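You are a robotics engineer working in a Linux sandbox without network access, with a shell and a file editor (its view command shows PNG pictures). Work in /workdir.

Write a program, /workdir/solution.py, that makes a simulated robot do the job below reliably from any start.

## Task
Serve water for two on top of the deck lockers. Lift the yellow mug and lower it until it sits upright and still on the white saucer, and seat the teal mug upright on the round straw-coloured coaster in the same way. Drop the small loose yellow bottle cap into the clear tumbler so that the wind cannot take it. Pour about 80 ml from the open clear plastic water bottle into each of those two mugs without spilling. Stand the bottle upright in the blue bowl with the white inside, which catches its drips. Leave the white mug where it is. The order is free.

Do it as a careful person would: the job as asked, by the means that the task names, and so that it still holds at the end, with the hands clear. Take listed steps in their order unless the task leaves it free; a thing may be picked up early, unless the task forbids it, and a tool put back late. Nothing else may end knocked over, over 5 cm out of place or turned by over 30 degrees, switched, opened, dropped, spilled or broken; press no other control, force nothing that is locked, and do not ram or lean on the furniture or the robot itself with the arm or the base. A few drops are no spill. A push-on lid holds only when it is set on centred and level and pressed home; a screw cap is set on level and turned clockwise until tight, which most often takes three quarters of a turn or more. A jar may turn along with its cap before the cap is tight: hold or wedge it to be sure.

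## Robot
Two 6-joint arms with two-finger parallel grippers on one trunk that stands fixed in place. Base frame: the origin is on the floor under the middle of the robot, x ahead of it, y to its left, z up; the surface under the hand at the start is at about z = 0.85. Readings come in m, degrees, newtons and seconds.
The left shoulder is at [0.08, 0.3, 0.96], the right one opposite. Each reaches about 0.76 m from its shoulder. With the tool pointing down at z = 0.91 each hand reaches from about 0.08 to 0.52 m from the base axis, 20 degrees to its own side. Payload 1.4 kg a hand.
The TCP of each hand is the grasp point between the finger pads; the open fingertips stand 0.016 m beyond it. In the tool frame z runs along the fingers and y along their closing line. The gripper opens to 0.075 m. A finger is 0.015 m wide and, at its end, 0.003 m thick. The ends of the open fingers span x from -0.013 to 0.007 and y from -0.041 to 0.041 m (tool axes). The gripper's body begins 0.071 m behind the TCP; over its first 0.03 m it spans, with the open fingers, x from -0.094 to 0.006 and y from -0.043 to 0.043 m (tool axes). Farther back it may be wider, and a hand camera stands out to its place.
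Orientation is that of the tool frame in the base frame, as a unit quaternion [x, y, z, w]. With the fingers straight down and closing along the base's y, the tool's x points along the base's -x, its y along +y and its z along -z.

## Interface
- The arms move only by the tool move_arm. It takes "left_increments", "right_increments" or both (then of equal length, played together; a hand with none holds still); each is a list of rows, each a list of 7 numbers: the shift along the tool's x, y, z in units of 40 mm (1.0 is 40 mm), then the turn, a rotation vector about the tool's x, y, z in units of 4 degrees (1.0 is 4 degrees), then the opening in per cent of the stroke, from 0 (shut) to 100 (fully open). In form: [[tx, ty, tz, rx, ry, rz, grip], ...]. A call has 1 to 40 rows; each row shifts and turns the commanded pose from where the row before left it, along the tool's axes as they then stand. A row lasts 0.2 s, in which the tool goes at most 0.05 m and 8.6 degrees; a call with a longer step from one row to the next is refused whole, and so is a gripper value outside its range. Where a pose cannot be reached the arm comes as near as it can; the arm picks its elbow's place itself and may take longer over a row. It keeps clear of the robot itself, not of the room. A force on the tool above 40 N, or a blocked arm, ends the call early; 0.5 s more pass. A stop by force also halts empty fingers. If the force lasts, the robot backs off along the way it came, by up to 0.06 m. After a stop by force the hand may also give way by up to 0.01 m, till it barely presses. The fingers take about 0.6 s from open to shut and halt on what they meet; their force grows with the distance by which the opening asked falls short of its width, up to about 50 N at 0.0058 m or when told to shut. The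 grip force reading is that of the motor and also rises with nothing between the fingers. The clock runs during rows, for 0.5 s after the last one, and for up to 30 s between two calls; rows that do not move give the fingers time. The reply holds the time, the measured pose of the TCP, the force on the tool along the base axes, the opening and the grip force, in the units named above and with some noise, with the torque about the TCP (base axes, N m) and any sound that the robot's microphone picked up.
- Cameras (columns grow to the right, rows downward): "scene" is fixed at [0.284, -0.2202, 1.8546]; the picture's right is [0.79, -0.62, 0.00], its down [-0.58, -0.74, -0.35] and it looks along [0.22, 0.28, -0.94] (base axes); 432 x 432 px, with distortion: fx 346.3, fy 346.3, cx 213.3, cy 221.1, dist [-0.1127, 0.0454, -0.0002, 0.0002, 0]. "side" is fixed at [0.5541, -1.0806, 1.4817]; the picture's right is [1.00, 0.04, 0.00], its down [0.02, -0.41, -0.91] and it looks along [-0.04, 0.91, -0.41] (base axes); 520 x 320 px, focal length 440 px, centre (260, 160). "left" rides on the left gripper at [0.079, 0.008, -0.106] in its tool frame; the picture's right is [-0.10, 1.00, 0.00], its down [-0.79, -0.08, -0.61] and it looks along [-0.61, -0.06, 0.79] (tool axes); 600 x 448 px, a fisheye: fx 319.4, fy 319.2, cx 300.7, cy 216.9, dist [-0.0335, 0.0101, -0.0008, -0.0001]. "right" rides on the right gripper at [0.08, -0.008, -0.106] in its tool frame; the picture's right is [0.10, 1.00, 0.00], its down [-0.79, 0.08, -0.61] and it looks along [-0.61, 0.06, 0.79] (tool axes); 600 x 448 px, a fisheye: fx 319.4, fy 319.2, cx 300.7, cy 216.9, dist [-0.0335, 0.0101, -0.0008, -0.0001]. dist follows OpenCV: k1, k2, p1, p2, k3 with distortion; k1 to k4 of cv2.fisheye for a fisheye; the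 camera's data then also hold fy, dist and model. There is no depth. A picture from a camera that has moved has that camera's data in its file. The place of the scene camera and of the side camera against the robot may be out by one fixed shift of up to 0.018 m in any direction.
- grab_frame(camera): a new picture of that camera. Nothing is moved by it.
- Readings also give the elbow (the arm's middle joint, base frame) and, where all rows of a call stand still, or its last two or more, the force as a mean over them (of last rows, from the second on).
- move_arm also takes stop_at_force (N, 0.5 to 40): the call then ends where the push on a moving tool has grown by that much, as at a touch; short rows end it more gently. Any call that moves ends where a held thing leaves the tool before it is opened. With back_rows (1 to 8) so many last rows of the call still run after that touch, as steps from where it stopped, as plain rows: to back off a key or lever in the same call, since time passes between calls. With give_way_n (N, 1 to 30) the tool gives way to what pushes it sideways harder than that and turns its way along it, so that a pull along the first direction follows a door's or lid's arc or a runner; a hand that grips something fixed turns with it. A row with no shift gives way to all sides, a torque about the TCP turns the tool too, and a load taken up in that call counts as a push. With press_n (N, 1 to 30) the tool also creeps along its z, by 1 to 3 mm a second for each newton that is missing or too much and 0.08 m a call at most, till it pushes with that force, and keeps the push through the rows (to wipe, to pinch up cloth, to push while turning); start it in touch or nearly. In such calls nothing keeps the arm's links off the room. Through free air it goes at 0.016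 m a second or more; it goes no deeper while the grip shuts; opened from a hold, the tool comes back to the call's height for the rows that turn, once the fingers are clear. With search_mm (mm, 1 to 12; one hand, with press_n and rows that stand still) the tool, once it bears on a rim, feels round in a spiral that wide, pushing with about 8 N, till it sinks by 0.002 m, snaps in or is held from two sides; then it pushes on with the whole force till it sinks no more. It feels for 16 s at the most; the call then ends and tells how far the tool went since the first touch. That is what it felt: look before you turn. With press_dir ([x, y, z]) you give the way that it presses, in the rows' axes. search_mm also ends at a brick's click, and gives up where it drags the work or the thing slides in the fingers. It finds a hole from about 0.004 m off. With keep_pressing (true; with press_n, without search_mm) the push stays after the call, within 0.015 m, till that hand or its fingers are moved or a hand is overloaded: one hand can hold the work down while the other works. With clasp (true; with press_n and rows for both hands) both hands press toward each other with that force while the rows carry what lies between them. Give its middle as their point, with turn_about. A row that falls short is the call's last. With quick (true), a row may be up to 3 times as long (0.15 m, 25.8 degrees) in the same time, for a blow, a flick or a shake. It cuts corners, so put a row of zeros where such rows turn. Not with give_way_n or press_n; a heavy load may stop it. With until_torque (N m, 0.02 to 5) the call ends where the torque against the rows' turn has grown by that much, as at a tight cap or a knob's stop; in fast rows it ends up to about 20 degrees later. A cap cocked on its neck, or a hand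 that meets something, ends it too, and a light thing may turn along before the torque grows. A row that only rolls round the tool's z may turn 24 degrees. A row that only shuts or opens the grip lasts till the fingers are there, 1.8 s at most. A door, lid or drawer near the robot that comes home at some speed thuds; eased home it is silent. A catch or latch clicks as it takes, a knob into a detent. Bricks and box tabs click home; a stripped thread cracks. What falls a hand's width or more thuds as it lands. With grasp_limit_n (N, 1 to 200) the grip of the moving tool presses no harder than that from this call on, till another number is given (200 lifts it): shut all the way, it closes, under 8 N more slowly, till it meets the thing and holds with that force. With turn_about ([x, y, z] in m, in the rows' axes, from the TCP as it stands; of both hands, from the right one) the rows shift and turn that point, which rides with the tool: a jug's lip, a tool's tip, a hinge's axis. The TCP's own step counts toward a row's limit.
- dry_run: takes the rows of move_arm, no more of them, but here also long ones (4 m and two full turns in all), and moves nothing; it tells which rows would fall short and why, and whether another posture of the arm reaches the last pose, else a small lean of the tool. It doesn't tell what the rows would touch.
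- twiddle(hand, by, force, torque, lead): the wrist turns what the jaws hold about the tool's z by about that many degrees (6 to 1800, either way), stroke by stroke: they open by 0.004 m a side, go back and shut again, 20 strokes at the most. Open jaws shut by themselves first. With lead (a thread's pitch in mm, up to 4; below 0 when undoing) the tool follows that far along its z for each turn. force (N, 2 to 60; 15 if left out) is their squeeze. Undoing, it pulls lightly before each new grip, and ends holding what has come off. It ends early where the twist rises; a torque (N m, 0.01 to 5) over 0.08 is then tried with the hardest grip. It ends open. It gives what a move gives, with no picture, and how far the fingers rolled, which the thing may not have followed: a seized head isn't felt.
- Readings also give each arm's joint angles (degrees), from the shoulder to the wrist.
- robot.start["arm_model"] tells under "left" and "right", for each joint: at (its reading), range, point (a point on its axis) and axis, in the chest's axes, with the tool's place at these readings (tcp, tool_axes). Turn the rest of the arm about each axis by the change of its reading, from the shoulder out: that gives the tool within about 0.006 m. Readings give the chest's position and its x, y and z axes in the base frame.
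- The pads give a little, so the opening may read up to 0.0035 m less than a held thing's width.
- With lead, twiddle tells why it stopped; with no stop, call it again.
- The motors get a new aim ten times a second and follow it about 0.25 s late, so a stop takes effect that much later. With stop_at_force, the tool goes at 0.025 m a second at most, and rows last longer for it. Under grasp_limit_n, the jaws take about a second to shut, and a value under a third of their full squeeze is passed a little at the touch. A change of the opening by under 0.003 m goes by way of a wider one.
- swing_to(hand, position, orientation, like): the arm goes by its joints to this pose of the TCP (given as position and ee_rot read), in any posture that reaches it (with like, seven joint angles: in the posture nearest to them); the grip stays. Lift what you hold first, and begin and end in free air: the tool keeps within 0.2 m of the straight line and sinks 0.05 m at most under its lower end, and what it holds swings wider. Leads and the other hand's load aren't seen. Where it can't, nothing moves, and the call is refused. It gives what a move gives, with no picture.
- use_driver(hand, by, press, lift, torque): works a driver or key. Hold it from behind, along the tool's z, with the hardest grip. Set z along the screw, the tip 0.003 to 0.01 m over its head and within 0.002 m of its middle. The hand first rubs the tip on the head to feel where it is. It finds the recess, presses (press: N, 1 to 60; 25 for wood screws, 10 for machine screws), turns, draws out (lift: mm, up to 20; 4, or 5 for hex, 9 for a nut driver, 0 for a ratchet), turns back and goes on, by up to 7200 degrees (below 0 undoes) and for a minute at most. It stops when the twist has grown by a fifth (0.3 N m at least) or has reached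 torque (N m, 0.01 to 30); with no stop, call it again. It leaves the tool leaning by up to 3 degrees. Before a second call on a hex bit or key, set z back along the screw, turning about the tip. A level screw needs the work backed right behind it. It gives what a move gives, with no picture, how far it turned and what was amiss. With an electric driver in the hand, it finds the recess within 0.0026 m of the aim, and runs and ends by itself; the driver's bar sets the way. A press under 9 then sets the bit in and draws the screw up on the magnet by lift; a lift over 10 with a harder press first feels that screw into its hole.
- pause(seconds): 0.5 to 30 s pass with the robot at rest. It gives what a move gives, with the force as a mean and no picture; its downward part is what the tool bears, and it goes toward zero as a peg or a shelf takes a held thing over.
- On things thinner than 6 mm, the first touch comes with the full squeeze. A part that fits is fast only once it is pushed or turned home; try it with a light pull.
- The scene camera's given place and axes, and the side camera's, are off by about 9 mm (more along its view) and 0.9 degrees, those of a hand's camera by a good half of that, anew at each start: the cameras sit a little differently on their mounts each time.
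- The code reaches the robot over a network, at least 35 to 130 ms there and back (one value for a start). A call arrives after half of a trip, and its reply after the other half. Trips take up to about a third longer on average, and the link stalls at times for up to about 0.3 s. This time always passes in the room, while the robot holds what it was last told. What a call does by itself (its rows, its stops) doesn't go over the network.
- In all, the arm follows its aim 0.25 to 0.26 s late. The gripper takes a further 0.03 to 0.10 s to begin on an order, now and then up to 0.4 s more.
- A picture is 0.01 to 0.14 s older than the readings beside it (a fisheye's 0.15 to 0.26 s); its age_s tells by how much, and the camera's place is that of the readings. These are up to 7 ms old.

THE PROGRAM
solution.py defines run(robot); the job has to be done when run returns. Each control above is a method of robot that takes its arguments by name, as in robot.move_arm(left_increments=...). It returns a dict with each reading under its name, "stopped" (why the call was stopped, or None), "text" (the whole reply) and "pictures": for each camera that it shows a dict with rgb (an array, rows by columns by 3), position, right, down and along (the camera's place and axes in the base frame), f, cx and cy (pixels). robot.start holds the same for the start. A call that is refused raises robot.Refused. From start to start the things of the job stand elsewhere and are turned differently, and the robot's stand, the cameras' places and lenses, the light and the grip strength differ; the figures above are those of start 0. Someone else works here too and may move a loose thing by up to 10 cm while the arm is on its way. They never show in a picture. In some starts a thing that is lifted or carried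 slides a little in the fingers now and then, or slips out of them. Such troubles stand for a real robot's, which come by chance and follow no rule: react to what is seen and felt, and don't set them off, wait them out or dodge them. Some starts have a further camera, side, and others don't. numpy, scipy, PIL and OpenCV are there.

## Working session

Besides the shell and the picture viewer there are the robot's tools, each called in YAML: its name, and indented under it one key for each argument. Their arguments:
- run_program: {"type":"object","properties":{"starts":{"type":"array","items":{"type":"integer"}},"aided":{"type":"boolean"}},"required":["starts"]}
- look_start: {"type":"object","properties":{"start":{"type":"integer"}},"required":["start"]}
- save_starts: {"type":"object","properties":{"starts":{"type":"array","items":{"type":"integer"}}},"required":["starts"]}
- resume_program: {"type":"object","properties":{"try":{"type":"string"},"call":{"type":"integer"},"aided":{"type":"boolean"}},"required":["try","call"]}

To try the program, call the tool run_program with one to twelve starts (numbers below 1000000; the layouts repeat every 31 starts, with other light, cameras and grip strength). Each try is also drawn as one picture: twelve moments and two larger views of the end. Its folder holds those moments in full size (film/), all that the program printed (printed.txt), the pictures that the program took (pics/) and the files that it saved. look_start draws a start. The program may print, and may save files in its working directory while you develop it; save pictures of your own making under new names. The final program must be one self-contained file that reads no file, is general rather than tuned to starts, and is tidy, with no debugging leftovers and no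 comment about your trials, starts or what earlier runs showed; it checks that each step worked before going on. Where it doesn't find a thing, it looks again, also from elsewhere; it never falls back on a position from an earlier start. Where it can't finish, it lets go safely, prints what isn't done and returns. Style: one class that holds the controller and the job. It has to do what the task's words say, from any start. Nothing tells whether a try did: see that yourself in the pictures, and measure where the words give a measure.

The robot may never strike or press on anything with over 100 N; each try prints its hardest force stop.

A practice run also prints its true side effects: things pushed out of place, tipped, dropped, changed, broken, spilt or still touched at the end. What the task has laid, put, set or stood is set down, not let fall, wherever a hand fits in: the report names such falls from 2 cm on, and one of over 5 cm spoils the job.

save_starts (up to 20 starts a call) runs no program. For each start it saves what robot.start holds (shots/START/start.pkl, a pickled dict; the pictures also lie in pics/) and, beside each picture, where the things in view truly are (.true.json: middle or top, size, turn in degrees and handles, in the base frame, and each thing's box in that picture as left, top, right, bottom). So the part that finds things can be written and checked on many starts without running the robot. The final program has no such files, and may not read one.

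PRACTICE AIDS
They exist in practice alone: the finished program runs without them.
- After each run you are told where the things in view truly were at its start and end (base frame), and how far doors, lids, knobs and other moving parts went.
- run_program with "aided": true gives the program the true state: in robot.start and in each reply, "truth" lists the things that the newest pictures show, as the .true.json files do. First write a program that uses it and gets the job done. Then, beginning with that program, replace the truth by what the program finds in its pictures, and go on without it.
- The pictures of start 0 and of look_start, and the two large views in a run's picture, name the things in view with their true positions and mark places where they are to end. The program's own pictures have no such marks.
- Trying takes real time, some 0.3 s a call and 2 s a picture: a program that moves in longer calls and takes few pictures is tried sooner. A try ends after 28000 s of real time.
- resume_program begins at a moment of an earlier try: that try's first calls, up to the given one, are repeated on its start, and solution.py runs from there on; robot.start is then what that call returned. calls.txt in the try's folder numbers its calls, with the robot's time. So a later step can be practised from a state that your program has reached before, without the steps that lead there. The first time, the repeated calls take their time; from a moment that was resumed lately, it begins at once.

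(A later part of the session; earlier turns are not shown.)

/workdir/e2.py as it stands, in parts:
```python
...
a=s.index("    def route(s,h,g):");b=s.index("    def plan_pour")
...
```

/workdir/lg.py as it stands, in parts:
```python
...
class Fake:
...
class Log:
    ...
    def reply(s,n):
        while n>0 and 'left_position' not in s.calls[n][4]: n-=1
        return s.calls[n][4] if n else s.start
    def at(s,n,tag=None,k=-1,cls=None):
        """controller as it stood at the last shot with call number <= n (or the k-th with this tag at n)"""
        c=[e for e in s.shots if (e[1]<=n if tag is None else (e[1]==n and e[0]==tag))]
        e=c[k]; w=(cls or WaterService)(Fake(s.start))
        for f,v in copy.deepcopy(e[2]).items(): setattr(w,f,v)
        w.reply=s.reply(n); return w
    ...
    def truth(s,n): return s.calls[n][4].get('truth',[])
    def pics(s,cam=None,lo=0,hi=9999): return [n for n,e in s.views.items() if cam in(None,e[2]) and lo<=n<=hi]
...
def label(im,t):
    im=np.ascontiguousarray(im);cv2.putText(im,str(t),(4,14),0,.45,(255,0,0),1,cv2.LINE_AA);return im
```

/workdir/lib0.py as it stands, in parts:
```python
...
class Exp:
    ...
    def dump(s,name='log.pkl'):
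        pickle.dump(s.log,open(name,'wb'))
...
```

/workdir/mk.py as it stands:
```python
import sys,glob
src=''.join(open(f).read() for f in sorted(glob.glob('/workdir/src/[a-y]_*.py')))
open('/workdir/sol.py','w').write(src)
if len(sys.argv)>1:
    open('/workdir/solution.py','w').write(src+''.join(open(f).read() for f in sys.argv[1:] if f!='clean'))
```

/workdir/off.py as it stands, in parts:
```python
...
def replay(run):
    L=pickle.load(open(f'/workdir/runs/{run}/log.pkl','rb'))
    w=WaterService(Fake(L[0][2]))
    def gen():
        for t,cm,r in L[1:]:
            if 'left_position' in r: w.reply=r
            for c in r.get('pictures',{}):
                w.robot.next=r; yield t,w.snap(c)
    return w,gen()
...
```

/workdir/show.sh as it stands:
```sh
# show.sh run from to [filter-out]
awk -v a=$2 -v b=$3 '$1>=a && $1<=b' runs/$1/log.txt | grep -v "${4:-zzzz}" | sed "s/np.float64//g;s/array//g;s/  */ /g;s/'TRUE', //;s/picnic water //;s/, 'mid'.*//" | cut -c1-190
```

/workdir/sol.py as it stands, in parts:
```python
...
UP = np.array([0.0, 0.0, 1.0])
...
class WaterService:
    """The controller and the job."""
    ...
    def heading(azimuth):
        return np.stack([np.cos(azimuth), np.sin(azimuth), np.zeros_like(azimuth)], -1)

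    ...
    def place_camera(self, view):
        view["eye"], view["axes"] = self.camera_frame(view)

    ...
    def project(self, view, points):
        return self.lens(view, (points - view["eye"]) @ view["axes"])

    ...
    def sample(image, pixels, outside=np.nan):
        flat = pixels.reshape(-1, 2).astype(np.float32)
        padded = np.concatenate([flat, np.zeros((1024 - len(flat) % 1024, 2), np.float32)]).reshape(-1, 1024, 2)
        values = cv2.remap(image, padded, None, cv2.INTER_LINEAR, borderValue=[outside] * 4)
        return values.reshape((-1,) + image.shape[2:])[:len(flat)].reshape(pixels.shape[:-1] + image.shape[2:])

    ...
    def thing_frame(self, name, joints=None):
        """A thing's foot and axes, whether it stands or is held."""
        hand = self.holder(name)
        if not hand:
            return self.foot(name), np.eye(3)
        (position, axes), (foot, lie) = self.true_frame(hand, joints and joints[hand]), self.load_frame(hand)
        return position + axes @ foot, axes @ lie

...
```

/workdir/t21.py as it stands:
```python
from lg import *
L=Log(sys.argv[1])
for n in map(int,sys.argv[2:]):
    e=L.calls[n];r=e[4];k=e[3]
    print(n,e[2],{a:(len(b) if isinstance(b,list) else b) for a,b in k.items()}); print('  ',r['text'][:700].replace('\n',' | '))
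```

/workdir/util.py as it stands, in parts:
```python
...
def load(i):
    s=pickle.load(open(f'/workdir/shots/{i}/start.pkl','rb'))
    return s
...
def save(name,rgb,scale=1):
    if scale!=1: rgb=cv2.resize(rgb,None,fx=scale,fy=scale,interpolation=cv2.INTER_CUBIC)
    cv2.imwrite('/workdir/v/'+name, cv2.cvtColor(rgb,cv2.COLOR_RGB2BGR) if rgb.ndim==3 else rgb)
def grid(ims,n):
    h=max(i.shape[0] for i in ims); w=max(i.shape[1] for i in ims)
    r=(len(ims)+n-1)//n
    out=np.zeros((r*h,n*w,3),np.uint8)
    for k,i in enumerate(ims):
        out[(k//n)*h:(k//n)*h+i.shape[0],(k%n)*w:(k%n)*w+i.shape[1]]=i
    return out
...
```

```bash
cd /workdir && cat full.py lg.py; python t21.py 024_start57 $(seq 240 256) | cut -c1-150 | head -40
```

```text
"""full.py RUN n ... : whole pictures with the believed outlines"""
from lg import *
L=Log(sys.argv[1]);ims=[]
for n in map(int,sys.argv[2:]):
    e=[x for x in L.shots if x[0]=='after' and x[1]>=n][0]
    w=L.at(e[1],'after',0);v=L.view(w,n)
    im=v['rgb'].copy()
    for name in w.known+w.loads():
        f,A=w.thing_frame(name,v['joints']);m=w.free_mask(v,name,f)
        for P,T,N,s,c,sg in w.outline(name,v['eye']-f,A):
            s=s&w.in_sight(v,m,f+P-v['eye'],c)
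            for q in w.project(v,f+P[s]): cv2.circle(im,tuple(np.round(q*16).astype(int)),24,(255,0,0),-1,cv2.LINE_AA,4)
    ims.append(label(cv2.resize(im,(600,448)),n))
save('a.png',grid(ims,2))
"""offline loader for dbg logs"""
import pickle,copy,numpy as np,cv2,glob,sys
import sol
from sol import *
from util import save,grid,virt
from off import draw,named
np.set_printoptions(precision=1,suppress=True,linewidth=200)
class Fake:
    Refused=KeyError
    def __init__(s,start): s.start=start;s.next=None
    def grab_frame(s,camera): return s.next
class Log:
    def __init__(s,run):
        if not run.startswith('/'): run=sorted(glob.glob(f'/workdir/runs/{run}'))[-1]
        s.start,s.log=pickle.load(open(run+'/log.pkl','rb'))
        s.calls={e[1]:e for e in s.log if e[0]=='call'}
        s.views={e[1]:e for e in s.log if e[0]=='view'}
        s.shots=[e for e in s.log if e[0] not in('call','view')]
        w=WaterService(Fake(s.start));held={};first={}
        for e in s.shots:
            if 'first_hold' in e[2]: continue
            for h,n in e[2]['held'].items():
                if n and held.get(h)!=n: w.state=e[2]['state'];first[h]=w.load_frame(h)
                held[h]=n
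            e[2]['first_hold']=dict(first)
    def reply(s,n):
        while n>0 and 'left_position' not in s.calls[n][4]: n-=1
        return s.calls[n][4] if n else s.start
    def at(s,n,tag=None,k=-1,cls=None):
        """controller as it stood at the last shot with call number <= n (or the k-th with this tag at n)"""
        c=[e for e in s.shots if (e[1]<=n if tag is None else (e[1]==n and e[0]==tag))]
        e=c[k]; w=(cls or WaterService)(Fake(s.start))
        for f,v in copy.deepcopy(e[2]).items(): setattr(w,f,v)
        w.reply=s.reply(n); return w
    def view(s,w,n):
        _,_,c,j,wd=s.views[n]; p=dict(s.calls[n][4]['pictures'][c]); p['rgb']=cv2.imdecode(p['rgb'],1)
        v=dict(p,camera=c,maps={},image=p['rgb'].astype(np.float32),joints=j,widths=wd); w.place_camera(v); return v
    def truth(s,n): return s.calls[n][4].get('truth',[])
    def pics(s,cam=None,lo=0,hi=9999): return [n for n,e in s.views.items() if cam in(None,e[2]) and lo<=n<=hi]
def crop(w,v,target,half,n=300):
    d=np.array(target)-v['eye'];d/=np.linalg.norm(d)
    r=np.cross(d,[0,0,1]);r/=np.linalg.norm(r);dn=np.cross(d,r)
    g=np.linspace(-half,half,n);X,Y=np.meshgrid(g,g)
    uv=w.project(v,np.array(target)+X[...,None]*r+Y[...,None]*dn).astype(np.float32)
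    return cv2.remap(v['rgb'],uv[...,0],uv[...,1],cv2.INTER_CUBIC)
def label(im,t):
    im=np.ascontiguousarray(im);cv2.putText(im,str(t),(4,14),0,.45,(255,0,0),1,cv2.LINE_AA);return im
240 move_arm {'right_increments': 4}
   t: 547.7 | left_position: [0.2552, -0.1327, 1.0485] | left_ee_rot: [-0.339, 0.885, -0.302, -0.105] | left_wrist_force: [-0.7, 1.1, -0.7] | left_ft_
241 move_arm {'right_increments': 2}
   t: 548.7 | left_position: [0.2552, -0.1327, 1.0485] | left_ee_rot: [-0.339, 0.885, -0.302, -0.105] | left_wrist_force: [-0.9, 1.3, -1.3] | left_ft_
242 move_arm {'right_increments': 11}
   t: 551.6 | left_position: [0.2552, -0.1327, 1.0484] | left_ee_rot: [-0.339, 0.885, -0.302, -0.105] | left_wrist_force: [-0.7, 0.8, -0.6] | left_ft_
243 move_arm {'right_increments': 2}
   t: 552.6 | left_position: [0.2552, -0.1327, 1.0484] | left_ee_rot: [-0.339, 0.885, -0.302, -0.105] | left_wrist_force: [-0.5, 1.2, -0.2] | left_ft_
244 grab_frame {'camera': 'right'}
   taken
245 grab_frame {'camera': 'scene'}
   taken
246 grab_frame {'camera': 'left'}
   taken
247 move_arm {'right_increments': 5}
   t: 558.8 | left_position: [0.2552, -0.1328, 1.0484] | left_ee_rot: [-0.339, 0.885, -0.302, -0.105] | left_wrist_force: [-0.1, 0.5, -1.1] | left_ft_
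248 move_arm {'right_increments': 2}
   t: 559.8 | left_position: [0.2552, -0.1328, 1.0483] | left_ee_rot: [-0.339, 0.885, -0.302, -0.105] | left_wrist_force: [-0.3, 1.5, 0.3] | left_ft_t
249 move_arm {'right_increments': 12}
   t: 562.8 | left_position: [0.2551, -0.1328, 1.0483] | left_ee_rot: [-0.339, 0.885, -0.302, -0.105] | left_wrist_force: [-0.5, 1.5, -0.9] | left_mea
250 move_arm {'right_increments': 5}
   t: 564.7 | left_position: [0.2551, -0.1328, 1.0483] | left_ee_rot: [-0.339, 0.885, -0.302, -0.105] | left_wrist_force: [-0.5, 1.3, -1.2] | left_mea
251 move_arm {'right_increments': 10}
   t: 567.3 | left_position: [0.2551, -0.1328, 1.0483] | left_ee_rot: [-0.339, 0.885, -0.302, -0.105] | left_wrist_force: [-0.5, 1.8, 0.4] | left_ft_t
252 grab_frame {'camera': 'right'}
   taken
253 grab_frame {'camera': 'scene'}
   taken
254 grab_frame {'camera': 'left'}
   taken
255 grab_frame {'camera': 'side'}
   taken
256 move_arm {'left_increments': 31}
   t: 580.2 | left_position: [0.2294, 0.5449, 1.1025] | left_ee_rot: [-0.449, 0.852, 0.122, 0.241] | left_wrist_force: [-0.7, -3.0, -4.4] | left_ft_to
```

```bash
cd /workdir && python full.py 024_start57 237 235 244 246 252 254; cat src/d_find.py
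```

```text
    # ------------------------------------------------------------------ finding things

    @staticmethod
    def lattice(centre, half, step):
        x, y = np.meshgrid(*(np.arange(-int(size / step), int(size / step) + 1) * step for size in half))
        return centre + np.stack([x.ravel(), y.ravel(), 0 * x.ravel()], -1)

    def resting(self, name, feet):
        """These places at the height at which the thing would rest there, on the lockers or on its seat."""
        feet = np.array(feet)
        feet[..., 2] = TOP
        if name in SEATS and SEATS[name][0] in self.known:
            seat, height = SEATS[name]
            feet[..., 2] += height * (np.linalg.norm((feet - self.foot(seat))[..., :2], axis=-1) < BODIES[seat][0][0])
        return feet

    @staticmethod
    def paired(name, other):
        return any({thing, seat} == {name, other} for thing, (seat, _) in SEATS.items())

    def match(self, views, name, feet, masks, reach):
        """How well a thing would fit the pictures at each of these feet: up to 1, and 0 where it is unseen."""
        total, count = np.sum([self.evidence(view, name, feet, mask, reach) for view, mask in zip(views, masks)], 0)
        return total / (count + 4 * len(OUTLINES[name]) + 6)

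    def search(self, name, views, centre, half):
        """The best vacant place for a thing within a rectangle, and its match."""
        masks = [self.free_mask(view, name) for view in views]
        feet = self.lattice(centre, half, 0.008)
        for other in self.known:
            if other != name and not self.paired(name, other):
                least = min(BODIES[name][0][0], 0.065) + min(BODIES[other][0][0], 0.065) - 0.02
                feet = feet[np.hypot(*(feet - self.foot(other))[:, :2].T) > least]
        feet = self.resting(name, feet)
        best = feet[np.argsort(-self.match(views, name, feet, masks, 0.006))[:12]]
        feet = np.concatenate([self.lattice(foot, (0.006, 0.006), 0.002) for foot in best])
        scores = self.match(views, name, feet, masks, 0.003)
        return feet[scores.argmax()], scores.max()

    def locate(self, name, views, centre=AREA[0], half=AREA[1], least=0.33):
        """Searches for a thing and tracks it from where it is found.  Tells whether it was."""
        foot, score = self.search(name, views, centre, half)
        if score > least:
            self.put(name, foot, 0.02)
            for view in sorted(views, key=lambda view: -(self.agreement([view], name) or 0)):
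                self.fit([view], [name], self.state.copy())
        return score > least

    def agreement(self, views, name):
        """The mean edge evidence for a thing being where it is believed to be, or None if too little shows."""
        total, count = np.sum([self.support(view, name) for view in views], 0)
        return total / count if count >= 12 else None

    def sees(self, views, name):
        total, count = np.sum([self.support(view, name) for view in views], 0)
        return total > SURE[name] * max(count, 12)

    def doubted(self, views, name):
        """Whether the pictures as a whole, or one from a hand, speak against the belief about a thing."""
        groups = [views] + [[view] for view in views if view["camera"] in SIDE]
        agreements = [self.agreement(group, name) for group in groups]
        return any(agreement is not None and agreement < SURE[name] for agreement in agreements)

    def look(self, *cameras):
        """Takes pictures, updates the filter, and tracks down whatever has been moved or has slid."""
        views = [self.snap(camera) for camera in cameras]
        for view in views:
            self.absorb(view)
        slid = [name for name in self.loads() if name != "cap" and self.track_load(name, views)]
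        doubted = [name for name in self.known if self.doubted(views, name)]
        for camera in self.fixed:
            if (slid or doubted) and camera not in cameras:
                views.append(self.snap(camera))
                self.absorb(views[-1])
        for name in slid:
            if self.doubted(views, name):
                self.refit_load(name, views, self.likeliest_slip(name, views))
        for name in doubted:
            agreement = self.agreement(views, name) or 0
            if agreement < SURE[name] + 0.15:
                self.locate(name, views, self.foot(name), (0.13, 0.13), max(0.3, agreement + 0.05))
        for view in views:
            for name in MUGS:
                if name in self.known:
                    self.vote_handle(view, name)
        return views

    def track_load(self, name, views):
        """Follows a load's small slides; a mug may have run down to its rim.  Tells whether anything is amiss."""
        refits = [self.refit_load(name, views, self.slid(self.load_frame(self.holder(name)), drop))
                  for drop in ((0.012, 0.0) if name in MUGS else (0.0,))]
        return any(refits) or self.doubted(views, name)

    def likeliest_slip(self, name, views):
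        """The frame that fits the pictures best, of all to which a load may have slid since it was grasped."""
        hand, slips = self.holder(name), []
        (position, axes), first = self.true_frame(hand), self.first_hold[hand]
        highest = np.interp(self.reply[hand + "_width"], *TAPER) + 0.01 if name == "bottle" else BODIES[name][0][1]
        drops = np.arange(0, highest - self.hold_height(first), 0.003)
        masks = [(view, self.masks(view, [name])[name]) for view in views]
        for turn in np.array(list(product([0], range(-24, 25, 6), range(-12, 13, 6)))) * DEG:
            feet, lie = self.slid(first, drops, Rotation.from_rotvec(turn).as_matrix())
            places = position + feet @ axes.T
            scores = sum(self.evidence(view, name, places, mask, 0.004, axes @ lie)[0] for view, mask in masks)
            scores = scores - 40 * turn @ turn - 100 * drops - 1e3 * (places[:, 2] < TOP - 0.008) * (drops > 0)
            slips.append((scores.max(), feet[scores.argmax()], lie))
        return max(slips, key=lambda slip: slip[0])[1:]

    def refit_load(self, name, views, start):
        """Fits a load anew from this frame on.  Keeps that, and says so, if it has not crept upward and fits
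        better, by the more the farther it has gone."""
        hand, before = self.holder(name), (self.state.copy(), self.covariance.copy())
        total, count = np.sum([self.support(view, name) for view in views], 0)
        slot, old = self.slot[hand, "load"], self.load_frame(hand)
        self.set_load(hand, start)
        prior, spread = self.state.copy(), self.slide(hand, 0.007, 7 * DEG)
        root, sights = np.linalg.cholesky(spread), []
        for view in views:
            self.place_camera(view)
            edges = self.edges(view, self.masks(view, [name]))
            if edges:
                sights.append((view, edges, self.twists(view, [name])[name][:, slot] @ root))
        self.state[slot] += root @ self.likeliest(sights)
        self.covariance[slot, slot] += spread
        self.fit(views, [name], prior)
        new = self.load_frame(hand)
        shift = np.linalg.norm(new[0] - old[0] + np.outer([0, BODIES[name][-1][1]], (new[1] - old[1])[:, 2]), axis=-1)
        gain = sum(self.support(view, name)[0] for view in views) - total
        slid = (gain > 2 + 0.04 * count + 300 * min(shift.max(), 0.025)
                and self.hold_height(new) > self.hold_height(self.first_hold[hand]) - 0.007)
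        if not slid:
            self.state, self.covariance = before
        for view in views:
            self.place_camera(view)
        return slid

    def vote_handle(self, view, name):
        """Gathers evidence for the side on which a mug has its handle, from the colour beside its body."""
        foot, yaws = self.foot(name), np.arange(72) * 5 * DEG
        mask, image = self.free_mask(view, name, foot), self.channel(view, OUTLINES[name][0][3])
        rim = foot + 0.037 * self.heading(yaws) + 0.086 * UP
        shows = self.in_sight(view, mask, rim - view["eye"])
        if shows.sum() < 20 or not self.sees([view], name):
            return
        body = self.project(view, foot + self.hull_points(name)[0] * [1.08, 1.08, 1.03])
        cv2.fillConvexPoly(mask, cv2.convexHull(body.astype(np.int32)), 0)
        points = foot + HANDLE[:, :1] * self.heading(yaws)[:, None] + HANDLE[:, 1:] * UP
        colour, own = (self.sample(image, self.project(view, part), 0) for part in (points, rim[shows]))
        votes = np.clip(3 * (colour / max(np.percentile(own, 70), 0.3) - 0.6), -1, 1)
        votes *= self.in_sight(view, mask, points - view["eye"])
        self.votes[name] = 0.9 * self.votes.get(name, 0) + votes.sum(-1)
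        self.handle[name] = yaws[sum(np.roll(self.votes[name], k) for k in (-1, 0, 1)).argmax()]
Traceback (most recent call last):
  File "/workdir/full.py", line 6, in <module>
    w=L.at(e[1],'after',0);v=L.view(w,n)
                             ~~~~~~^^^^^
  File "/workdir/lg.py", line 36, in view
    _,_,c,j,wd=s.views[n]; p=dict(s.calls[n][4]['pictures'][c]); p['rgb']=cv2.imdecode(p['rgb'],1)
               ~~~~~~~^^^
KeyError: 235
```

View /workdir/v/a.png

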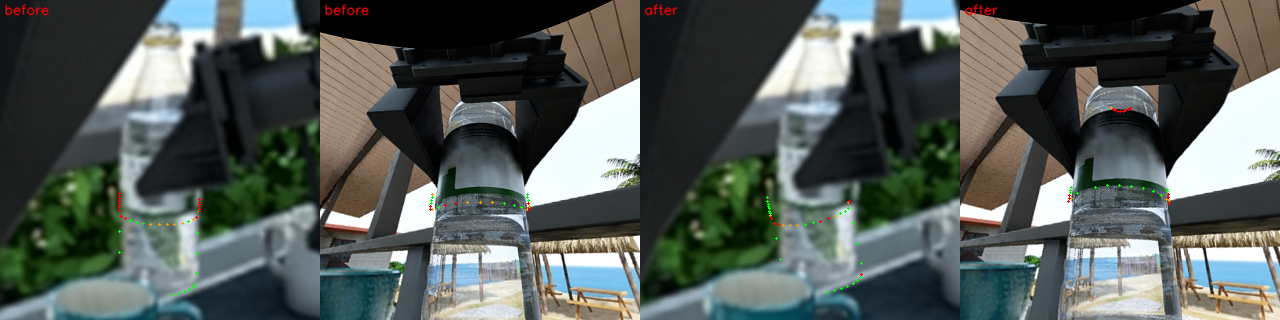

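```bash
cd /workdir && python -c "
from lg import *
L=Log('024_start57');print([(n,L.views[n][2]) for n in L.pics(None,216,256)])" && python full.py 024_start57 236 238 244 246 252 254
```

```text
[(219, 'right'), (220, 'scene'), (222, 'right'), (223, 'scene'), (224, 'left'), (225, 'side'), (229, 'right'), (230, 'scene'), (231, 'left'), (232, 'side'), (236, 'right'), (237, 'scene'), (238, 'left'), (239, 'side'), (244, 'right'), (245, 'scene'), (246, 'left'), (252, 'right'), (253, 'scene'), (254, 'left'), (255, 'side')]
```

View /workdir/v/a.png

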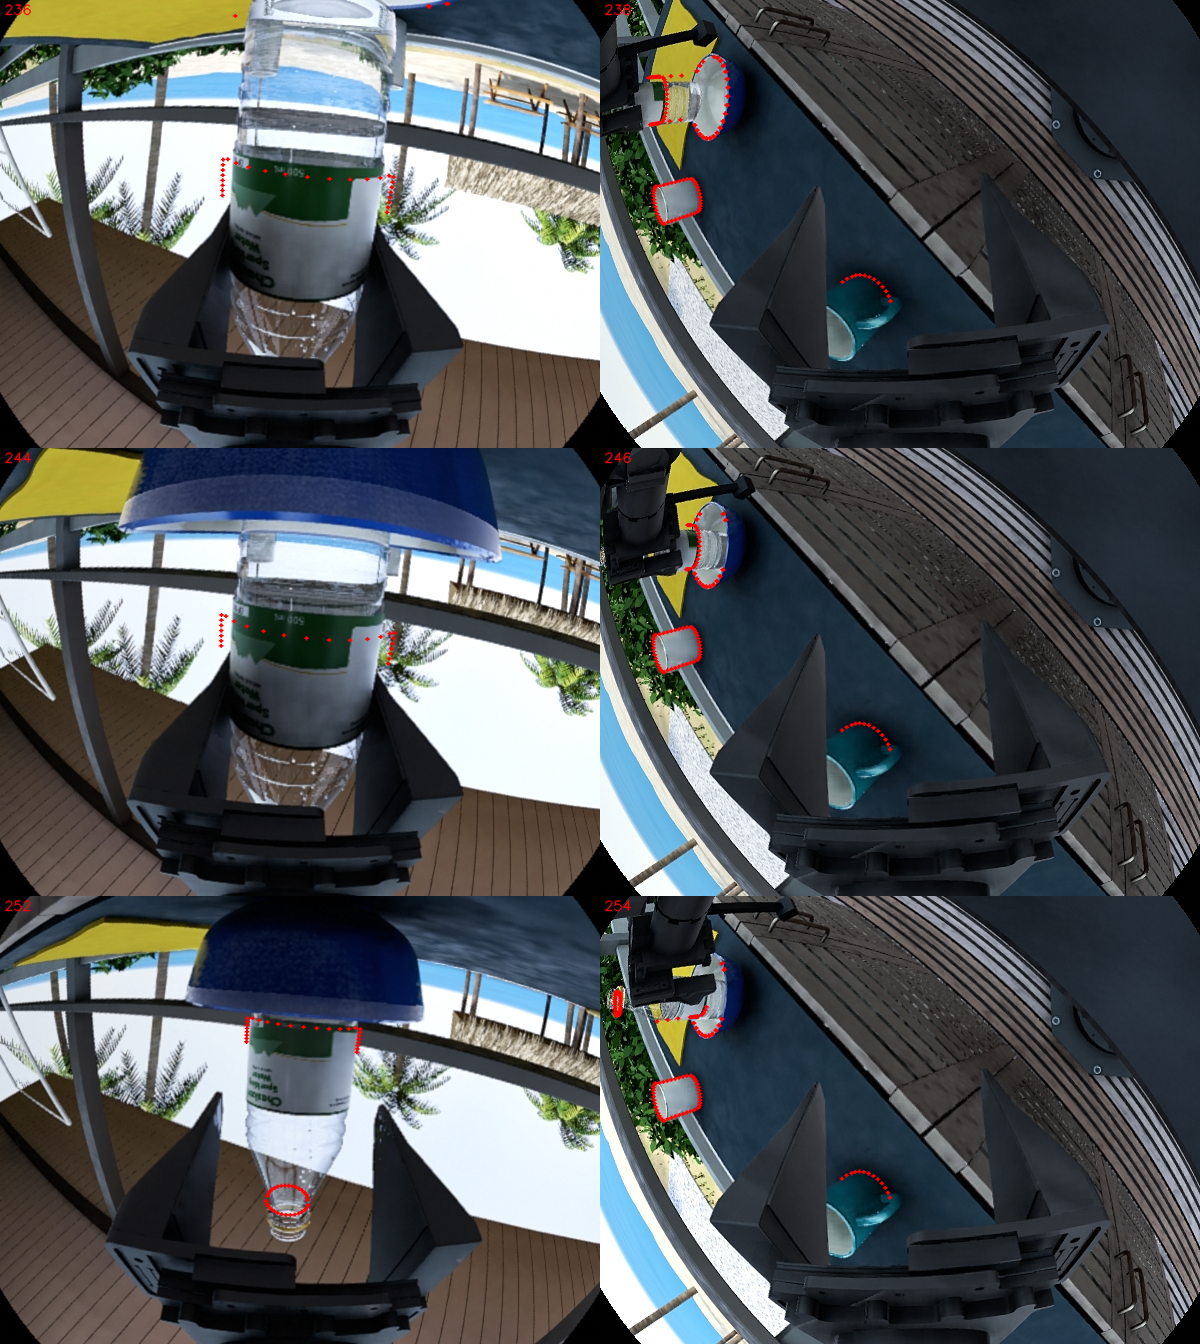

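```bash
cd /workdir && cat sl.py; python sl.py $(ls runs | grep 024_) 2>&1 | cut -c1-220 | head -60
```

```text
"""true slide of each carry, from the truth"""
from lg import *
for run in sys.argv[1:]:
    L=Log(run);cur={}
    for e in L.shots:
        if e[0] not in('after','step_back'): continue
        w=L.at(e[1],e[0],0);n=e[1]
        for h in SIDE:
            name=w.held[h]
            if h in cur and cur[h]['name']!=name:
                c=cur.pop(h)
                s=np.array(c['s'])
                if len(s) and s[:,1].max()>7:
                    keep=[0]+[i for i in range(1,len(s)) if abs(s[i,1]-s[i-1,1])>4]
                    print(run,c['n'],c['name'][:3],'pitch %.0f w0 %.1f'%(c['p'],c['w0']),' '.join('[t%.0f d%.0f w%.1f]'%tuple(s[i]) for i in keep),'end t%.0f'%(L.reply(n)['t']-c['t']))
            if name and name!='cap' and e[0]=='after':
                if h not in cur:
                    g=[x for x in L.shots if x[0]=='lift' and x[1]<=n][-1];r=L.reply(g[1]);w0=L.at(g[1],'lift',0)
                    cur[h]=dict(name=name,n=g[1],t=r['t'],z=r[h+'_position'][2]-w0.thing_frame(name)[0][2]-(0.044 if name!='bottle' else .1065),s=[],p=np.degrees(w0.true_pose(h)[4]),w0=r[h+'_width']*1000)
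                f,A=w.thing_frame(name);c=f+A[:,2]*BODIES[name][-1][1]/2
                T=[t for k in (n-2,n-1,n) if k in L.views for t in L.truth(k) if 'tilt' in t and t['name'][-3:]==name[-3:]]
                if not T: continue
                t=min(T,key=lambda t:np.linalg.norm(t['centre']-c))
                if np.linalg.norm(t['centre']-c)>.08 or t['tilt']>25: continue
                r=L.reply(n);cur[h]['s'].append((r['t']-cur[h]['t'],1000*(r[h+'_position'][2]-t['centre'][2]-cur[h]['z']),1000*r[h+'_width']))
024_start106 139 bot pitch 13 w0 59.3 [t4 d46 w58.3] end t24
024_start106 176 bot pitch 14 w0 59.4 [t4 d45 w58.7] end t26
024_start106 350 yel pitch 33 w0 11.0 [t4 d1 w10.7] [t24 d7 w10.8] [t90 d6 w8.3] end t95
024_start108 54 tea pitch 26 w0 11.6 [t4 d4 w8.7] [t27 d8 w8.6] end t46
024_start57 96 bot pitch 15 w0 58.3 [t6 d5 w58.3] [t190 d-2 w58.2] [t338 d14 w58.3] end t363
024_start57 346 tea pitch 17 w0 12.9 [t4 d6 w8.6] [t26 d8 w8.5] end t71
024_start57 415 yel pitch 14 w0 11.3 [t4 d10 w6.6] [t15 d50 w0.1] end t52
024_start58 124 tea pitch 39 w0 7.9 [t4 d16 w3.8] end t22
024_start58 209 yel pitch 62 w0 5.9 [t4 d-1 w6.0] [t12 d9 w5.3] end t38
024_start59 133 bot pitch 14 w0 58.5 [t4 d3 w58.0] [t9 d9 w58.0] end t322
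```

```bash
cd /workdir && bash show.sh 024_start106 128 222 'settle\|travel\|splash\|lip miss\|plan_\|  -> \[\|look scene\|look side' | cut -c1-210
```

```text
131 260.4 look right bot85 tea41 yel73
133 264.1 look right bot47 yel75
137 269.7 look right bot32 yel77
138 272.8 grip right 0.0 7
139 275.4 -> width 0.0593 45.0 err [1.4 1.4 0.6] None
139 275.4 lift right 4.6
144 279.5 WIDE bottle [139.7 0.2 -2.4] [-57.3 -0.2 -1.4]
144 279.5 SLID bottle
144 279.5 look right yel77 bot34
144 279.5 load bottle foot [ 471. -175.5 0.8] tilt [ 1.3 -0.5] inhand [135. 2.6 4.2] [-56.6 -1.1 -8.5] W 3.9 w 58.3 run 47 ('bottle', [0.472, -0.176, 0.957], 'tilt', 0, [0.85, 1.064]
146 288.4 set_aside right
146 288.4 let_go right
151 291.3 look right yel79 bot32
151 291.3 load bottle foot [ 470. -177. 9.6] tilt [-0.4 -0.1] inhand [134.8 3.1 4.9] [-56.6 -1.4 -8.9] W 3.9 w 58.3 run 47 ('bottle', [0.468, -0.177, 0.965], 'tilt', 1, [0.858, 1.072]
151 291.3 lower right [ 485.1 -171.8 983.9 18.3 8.9 -1.4]
152 299.5 -> width 0.0583 42.8 err [-0.8 -0. -0.4] [ 468.9 -176.9 -0.3]
152 299.5 step_back right
152 299.5 grip right 0.075 5
153 301.1 -> width 0.0752 0.1 err [ 0.4 -0.8 0.4] None
156 303.8 look right yel74 bot52
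156 303.8 !! RuntimeError('the bottle slipped as it was lifted')
156 303.8 !! RuntimeError('the bottle slipped as it was lifted')
156 303.8 recover
157 310.9 survey
163 320.2 look left bow54 sau99 whi77 tum97 tea59 yel82 bot77
163 320.2 look right bow96 whi77 tum78 tea50 yel76 bot66
163 320.2 things bow [ 508.3 -315.3] sau [658.3 64.9] coa [ 669.6 -129.5] whi [ 671. -419.2] tum [428.8 102.3] tea [ 669. -126.4] yel [525.6 25.5] bot [ 471.1 -178.1]
163 320.2 fill yellow mug
163 320.2 pick bottle [ 508.3 -315.3 857. ]
167 330.1 look right bow90 yel66 bot65
169 335.0 look right yel72 bot42
173 340.7 look right yel75 bot23
175 344.7 grip right 0.0 7
176 347.1 -> width 0.0594 43.5 err [-0.1 0.6 0.9] None
176 347.1 lift right 4.6
181 351.2 WIDE bottle [130.3 0.1 13.4] [-56.8 -0.1 -7.6]
181 351.2 SLID bottle
181 351.2 look right yel38 bot5
181 351.2 load bottle foot [ 469. -182.7 3.7] tilt [0.6 0.4] inhand [122.5 -0.8 13.7] [-56.2 0.6 -11. ] W 3.9 w 58.7 run 35 ('bottle', [0.468, -0.18, 0.957], 'tilt', 1, [0.85, 1.064]
183 360.8 set_aside right
183 360.8 let_go right
188 363.7 WIDE bottle [136.3 0.1 14.2] [-56.8 -0.1 -7.6]
188 363.7 look right yel70 bot5
188 363.7 load bottle foot [ 469.5 -182.1 8.6] tilt [-0.2 -0.4] inhand [126.7 -1.4 11.9] [-56.3 1. -10.4] W 3.9 w 58.7 run 39 ('bottle', [0.467, -0.181, 0.962], 'tilt', 1, [0.855, 1.07]
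188 363.7 lower right [ 480.6 -180.1 976.8 13.9 10.4 1. ]
189 373.3 -> width 0.0587 42.4 err [-0.1 0.4 1.5] [ 469.5 -180.8 1.5]
189 373.3 step_back right
189 373.3 grip right 0.075 5
190 374.9 -> width 0.075 0.1 err [ 0.3 -1.1 -0.1] None
193 377.5 look right yel76 bot43
193 377.5 !! RuntimeError('the bottle slipped as it was lifted')
193 377.5 !! RuntimeError('the bottle slipped as it was lifted')
193 377.5 recover
194 383.6 survey
200 392.8 look left bow56 sau99 whi74 tum97 tea59 yel83 bot77
200 392.8 look right bow97 whi80 tum78 tea50 yel78 bot64
200 392.8 things bow [ 508.2 -315.1] sau [658.2 65. ] coa [ 669.7 -129.3] whi [ 670.9 -418.9] tum [428.9 102.4] tea [ 668.9 -126.2] yel [525.6 25.6] bot [ 471. -183.3]
200 392.8 fill yellow mug
200 392.8 pick bottle [ 508.2 -315.1 857. ]
204 403.3 look right bow92 yel62 bot66
206 407.9 look right yel73 bot44
210 413.3 look right yel80 bot37
212 417.4 grip right 0.0 7
213 419.9 -> width 0.0596 45.4 err [ 0.5 -0.5 0.7] None
213 419.9 lift right 4.6
216 423.5 look right yel76 bot63
216 423.5 load bottle foot [ 468.6 -184.6 21. ] tilt [0.9 0.3] inhand [86.9 0.1 17.3] [-55.6 0.1 -13.6] W 4.2 w 59.6 run -0 ('bottle', [0.468, -0.183, 0.977], 'tilt', 1, [0.87, 1.084]
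219 426.9 look right yel78 bot67
219 426.9 load bottle foot [ 495.2 -156.6 29. ] tilt [ 0.2 -0.7] inhand [86.8 0.6 17.2] [-55.6 -0.6 -13.8] W 4.2 w 59.6 run -0 ('bottle', [0.493, -0.156, 0.985], 'tilt', 0, [0.878, 1.092]
```

```bash
cd /workdir && python mk.py && cat > t24.py <<'E'
"""collect own-camera views of the held bottle"""
from lg import *
import os
out=[]
for run in sorted(os.listdir('runs')):
    if not run.startswith(('022','024')) or not os.path.exists(f'runs/{run}/log.pkl'): continue
    L=Log(run)
    for n in L.pics('right'):
        e=[x for x in L.shots if x[0]=='after' and x[1]>=n]
        if not e: continue
        w=L.at(e[0][1],'after',0)
        if w.held['right']!='bottle': continue
        _,_,c,j,wd=L.views[n];p=dict(L.calls[n][4]['pictures'][c])
        T=[t for k in range(n,e[0][1]+1) if k in L.views for t in L.truth(k) if 'bottle' in t['name']]
        out.append((run,n,e[0][2],p,j,wd,T[:1],{k:v for k,v in L.reply(n).items() if k!='pictures'}))
    start=L.start
pickle.dump((start,out),open('held.pkl','wb'));print(len(out))
E
OMP_NUM_THREADS=1 python t24.py
cat > t25.py <<'E'
from lg import *
start,D=pickle.load(open('held.pkl','rb'))
W=WaterService(Fake(start))
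def get(i):
    run,n,f,p,j,wd,T,r=D[i]
    for k,v in copy.deepcopy(f).items(): setattr(W,k,v)
    W.reply=r;p=dict(p,rgb=cv2.imdecode(p['rgb'],1))
    v=dict(p,camera='right',maps={},image=p['rgb'].astype(np.float32),joints=j,widths=wd);W.place_camera(v);return W,v
if __name__=='__main__':
    g=np.random.default_rng(int(sys.argv[1]));ims=[]
    for i in g.choice(len(D),24,replace=False):
        w,v=get(i);ims.append(label(np.ascontiguousarray(v['rgb'][:380,190:430]),f'{D[i][0][9:]}:{D[i][1]}'))
    save('a.png',grid(ims,8))
E
python t25.py 0
```

```text
589
```

View /workdir/v/a.png

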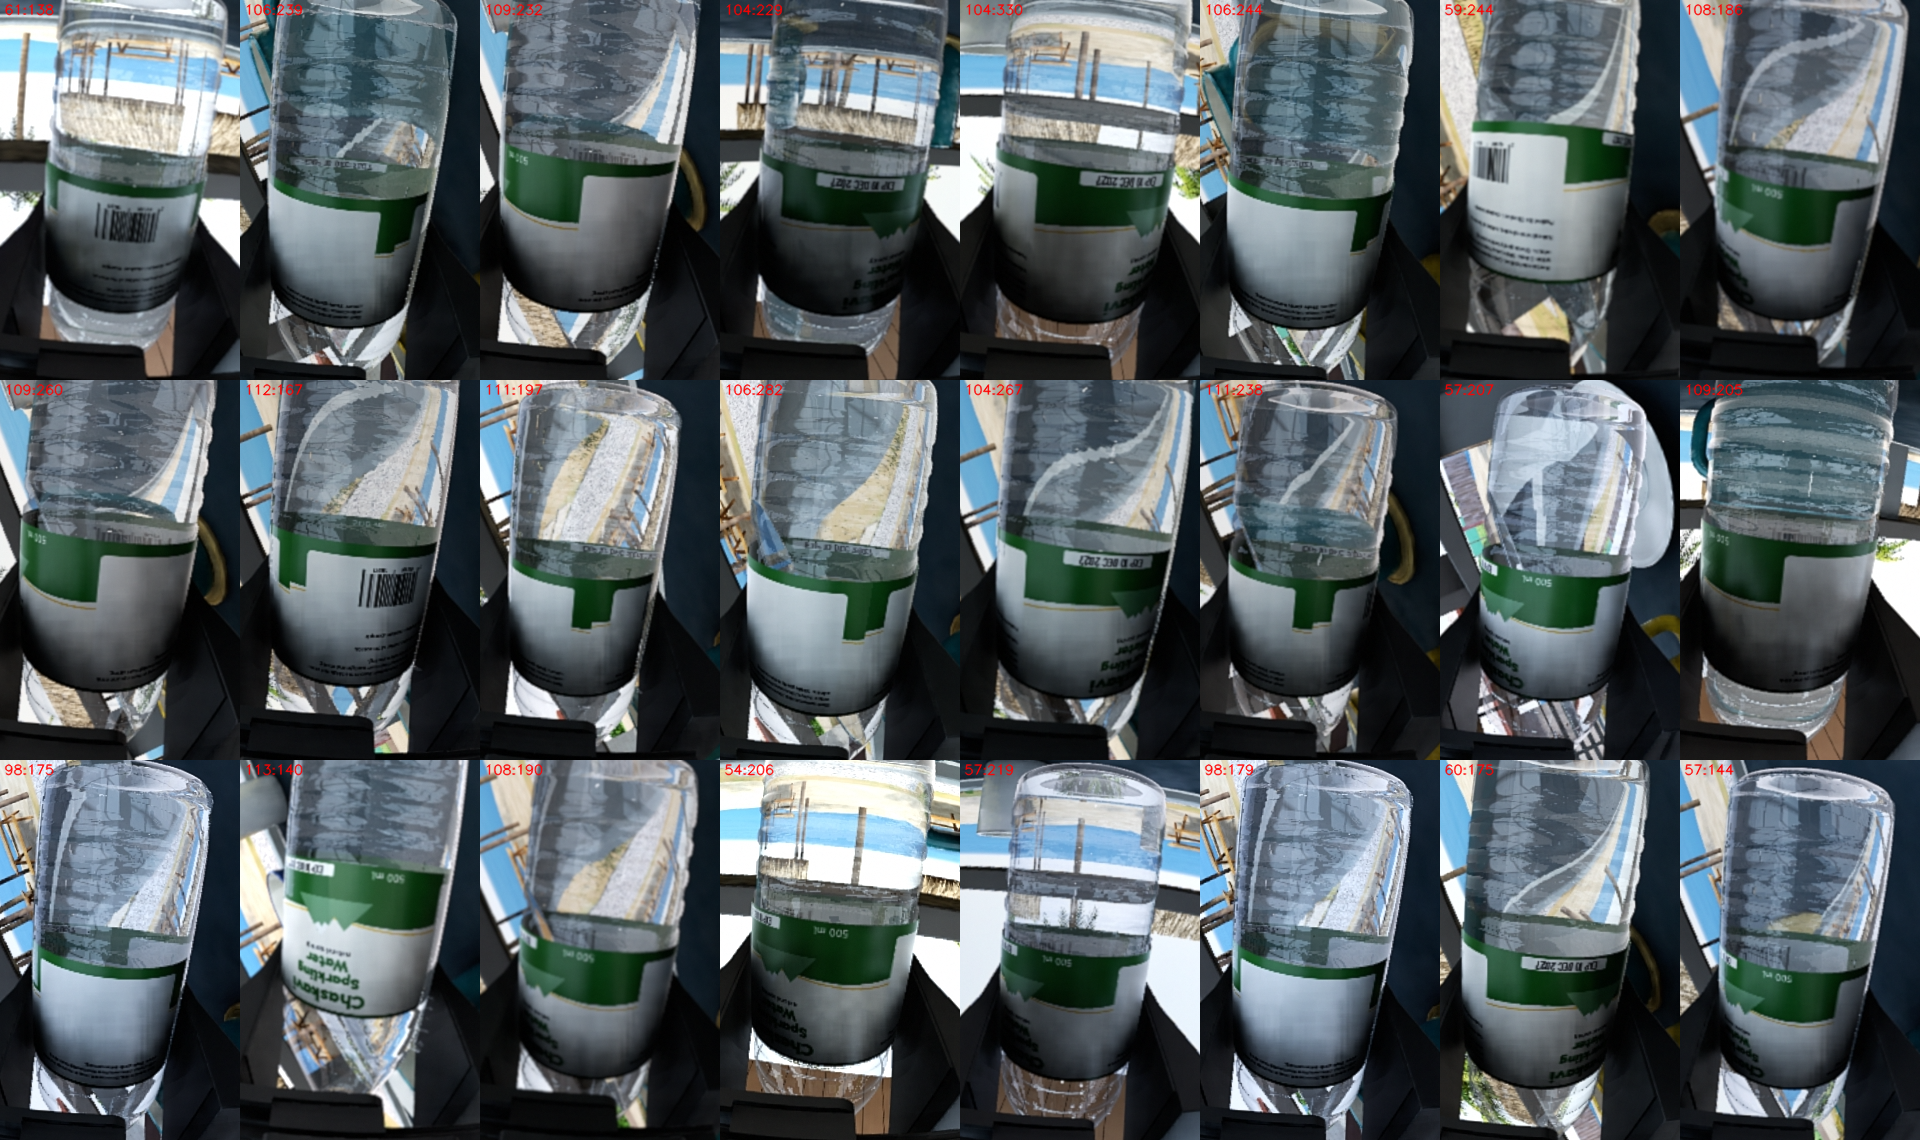

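```bash
cd /workdir && cat > t26.py <<'E'
from t25 import *
H=np.linspace(0.012,0.092,41);U=np.arange(-40,41)*0.00025
def flanks(w,v):
    f,A=w.thing_frame('bottle',v['joints']);eye=(v['eye']-f)@A
    ang=np.arctan2(eye[1],eye[0])+np.array([1,-1])*np.arccos(0.0325/np.hypot(*eye[:2]))
    P=w.heading(ang)[:,None,None]*(0.0325+U[:,None])+H[:,None,None]*UP
    im=cv2.GaussianBlur(v['image'],(0,0),.6)
    C=np.log(w.sample(im,w.project(v,f+P@A.T))+25)
    G=np.nan_to_num(np.tanh(np.abs(C[:,:,4:]-C[:,:,:-4]).max(-1)/.3))
    n=G.shape[-1];a,b=np.meshgrid(np.arange(n),np.arange(n),indexing='ij')
    idx=np.rint(a[...,None]+(b-a)[...,None]*np.linspace(0,1,len(H))).astype(int)
    S=G[:,np.arange(len(H)),idx].mean(-1)
    return C,G,S,f,A,eye
def joint(S,k=8):
    from scipy.ndimage import maximum_filter
    from scipy.ndimage import grey_dilation
    d=np.arange(-k,k+1);pen=-0.15*((d[:,None]**2+d**2+3*(d[:,None]-d)**2)/k**2)
    best=None
    for i,di in enumerate(d):
        for j,dj in enumerate(d):
            T=np.roll(S[0],(-di,-dj),(0,1))+np.roll(S[1],(di,dj),(0,1))+pen[i,j]
            T[:k]=T[-k:]=-9;T[:,:k]=T[:,-k:]=-9
            m=T.max()
            if best is None or m>best[0]: best=(m,np.unravel_index(T.argmax(),T.shape),di,dj)
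    m,(a,b),di,dj=best
    return m/2,U[a+2],U[b+2],di*.00025,dj*.00025
if __name__=='__main__':
    R=[]
    for i in range(len(D)):
        w,v=get(i);C,G,S,f,A,eye=flanks(w,v);r=joint(S)
        R.append((i,*r,np.degrees(np.arccos(A[2,2])),D[i][6][0]['tilt'] if D[i][6] else -1))
    R=np.array(R);R[:,2:6]*=1000;np.save('fl.npy',R)
    for run in dict.fromkeys(d[0] for d in D):
        m=np.array([d[0]==run for d in D]);r=R[m]
        print(run,len(r),'score',np.percentile(r[:,1],[5,50]).round(2)*100,'u0',np.percentile(r[:,2],[0,25,75,100]),'u1',np.percentile(r[:,3],[0,25,75,100]))
E
OMP_NUM_THREADS=1 python t26.py
```

```text
022_start104 25 score [68. 83.] u0 [-4.2 -2.8 -2.  -0.5] u1 [-1.8 -1.  -0.5 -0.2]
022_start106 41 score [72. 80.] u0 [-4.2 -3.3 -2.3  0.8] u1 [-2.  -1.2 -0.8  1.8]
022_start107 30 score [67. 78.] u0 [-3.  -2.3 -1.2  0. ] u1 [-2.3 -0.5  0.   2.8]
022_start108 23 score [69. 81.] u0 [-3.5 -2.5 -0.4  0.5] u1 [-1.  -0.8  0.2  0.5]
022_start109 24 score [61. 74.] u0 [-3.8 -2.8 -1.4 -0.5] u1 [-1.8 -1.  -0.5 -0.2]
022_start111 28 score [65. 77.] u0 [-4.8 -3.6 -2.  -1.5] u1 [-3.3 -1.1 -0.7  0. ]
022_start112 24 score [69. 85.] u0 [-3.  -2.3 -1.4 -0.2] u1 [-1.5 -1.2 -0.9 -0.5]
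022_start113 1 score [66. 66.] u0 [-4. -4. -4. -4.] u1 [-2. -2. -2. -2.]
022_start115 25 score [63. 81.] u0 [-5.  -3.  -1.2 -0.8] u1 [-1.8 -1.8 -1.2 -1. ]
022_start57 25 score [46. 73.] u0 [-4.2 -2.8 -1.5 -0.8] u1 [-1.8 -0.8  0.   0.8]
022_start95 36 score [51. 86.] u0 [-4.5 -2.8 -1.8  0.2] u1 [-1.8 -1.3 -0.5 -0.2]
022_start98 25 score [70. 80.] u0 [-4.2 -2.8 -2.  -0.8] u1 [-2.  -1.2 -0.8 -0.5]
024_start106 29 score [45. 83.] u0 [-3.8 -2.5 -1.2 -0.5] u1 [-1.5 -1.  -0.8  0.5]
024_start108 24 score [65. 79.] u0 [-4.2 -3.  -1.7 -0.8] u1 [-0.8 -0.3  0.   0. ]
024_start109 26 score [71. 82.] u0 [-6.  -3.8 -2.5 -1. ] u1 [-2.5 -1.7 -1.2 -1. ]
024_start113 24 score [52. 65.] u0 [-3.8 -2.8 -2.   0. ] u1 [-4.5 -1.6 -1.  -0.8]
024_start54 24 score [66. 79.] u0 [-7.  -3.  -1.7 -1.5] u1 [-2.5 -1.5 -1.2 -0.5]
024_start56 26 score [68. 79.] u0 [-3.5 -2.4 -1.2 -0.8] u1 [-1.5 -1.2 -0.8  0. ]
024_start57 26 score [62. 72.] u0 [-7.5 -3.3 -2.3 -0.5] u1 [-3.5 -1.  -0.8  0. ]
024_start58 22 score [64. 77.] u0 [-5.  -3.5 -2.  -1.8] u1 [-3.3 -1.8 -1.3 -0.5]
024_start59 29 score [57. 66.] u0 [-3.8 -3.  -1.2  1.5] u1 [-1.2 -1.2 -0.5  1. ]
024_start60 26 score [80. 87.] u0 [-5.  -3.3 -2.5 -1. ] u1 [-1.5 -1.  -1.  -0.8]
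024_start61 26 score [56. 74.] u0 [-5.  -3.  -2.3 -0.5] u1 [-2.5 -1.4 -0.8 -0.5]
```

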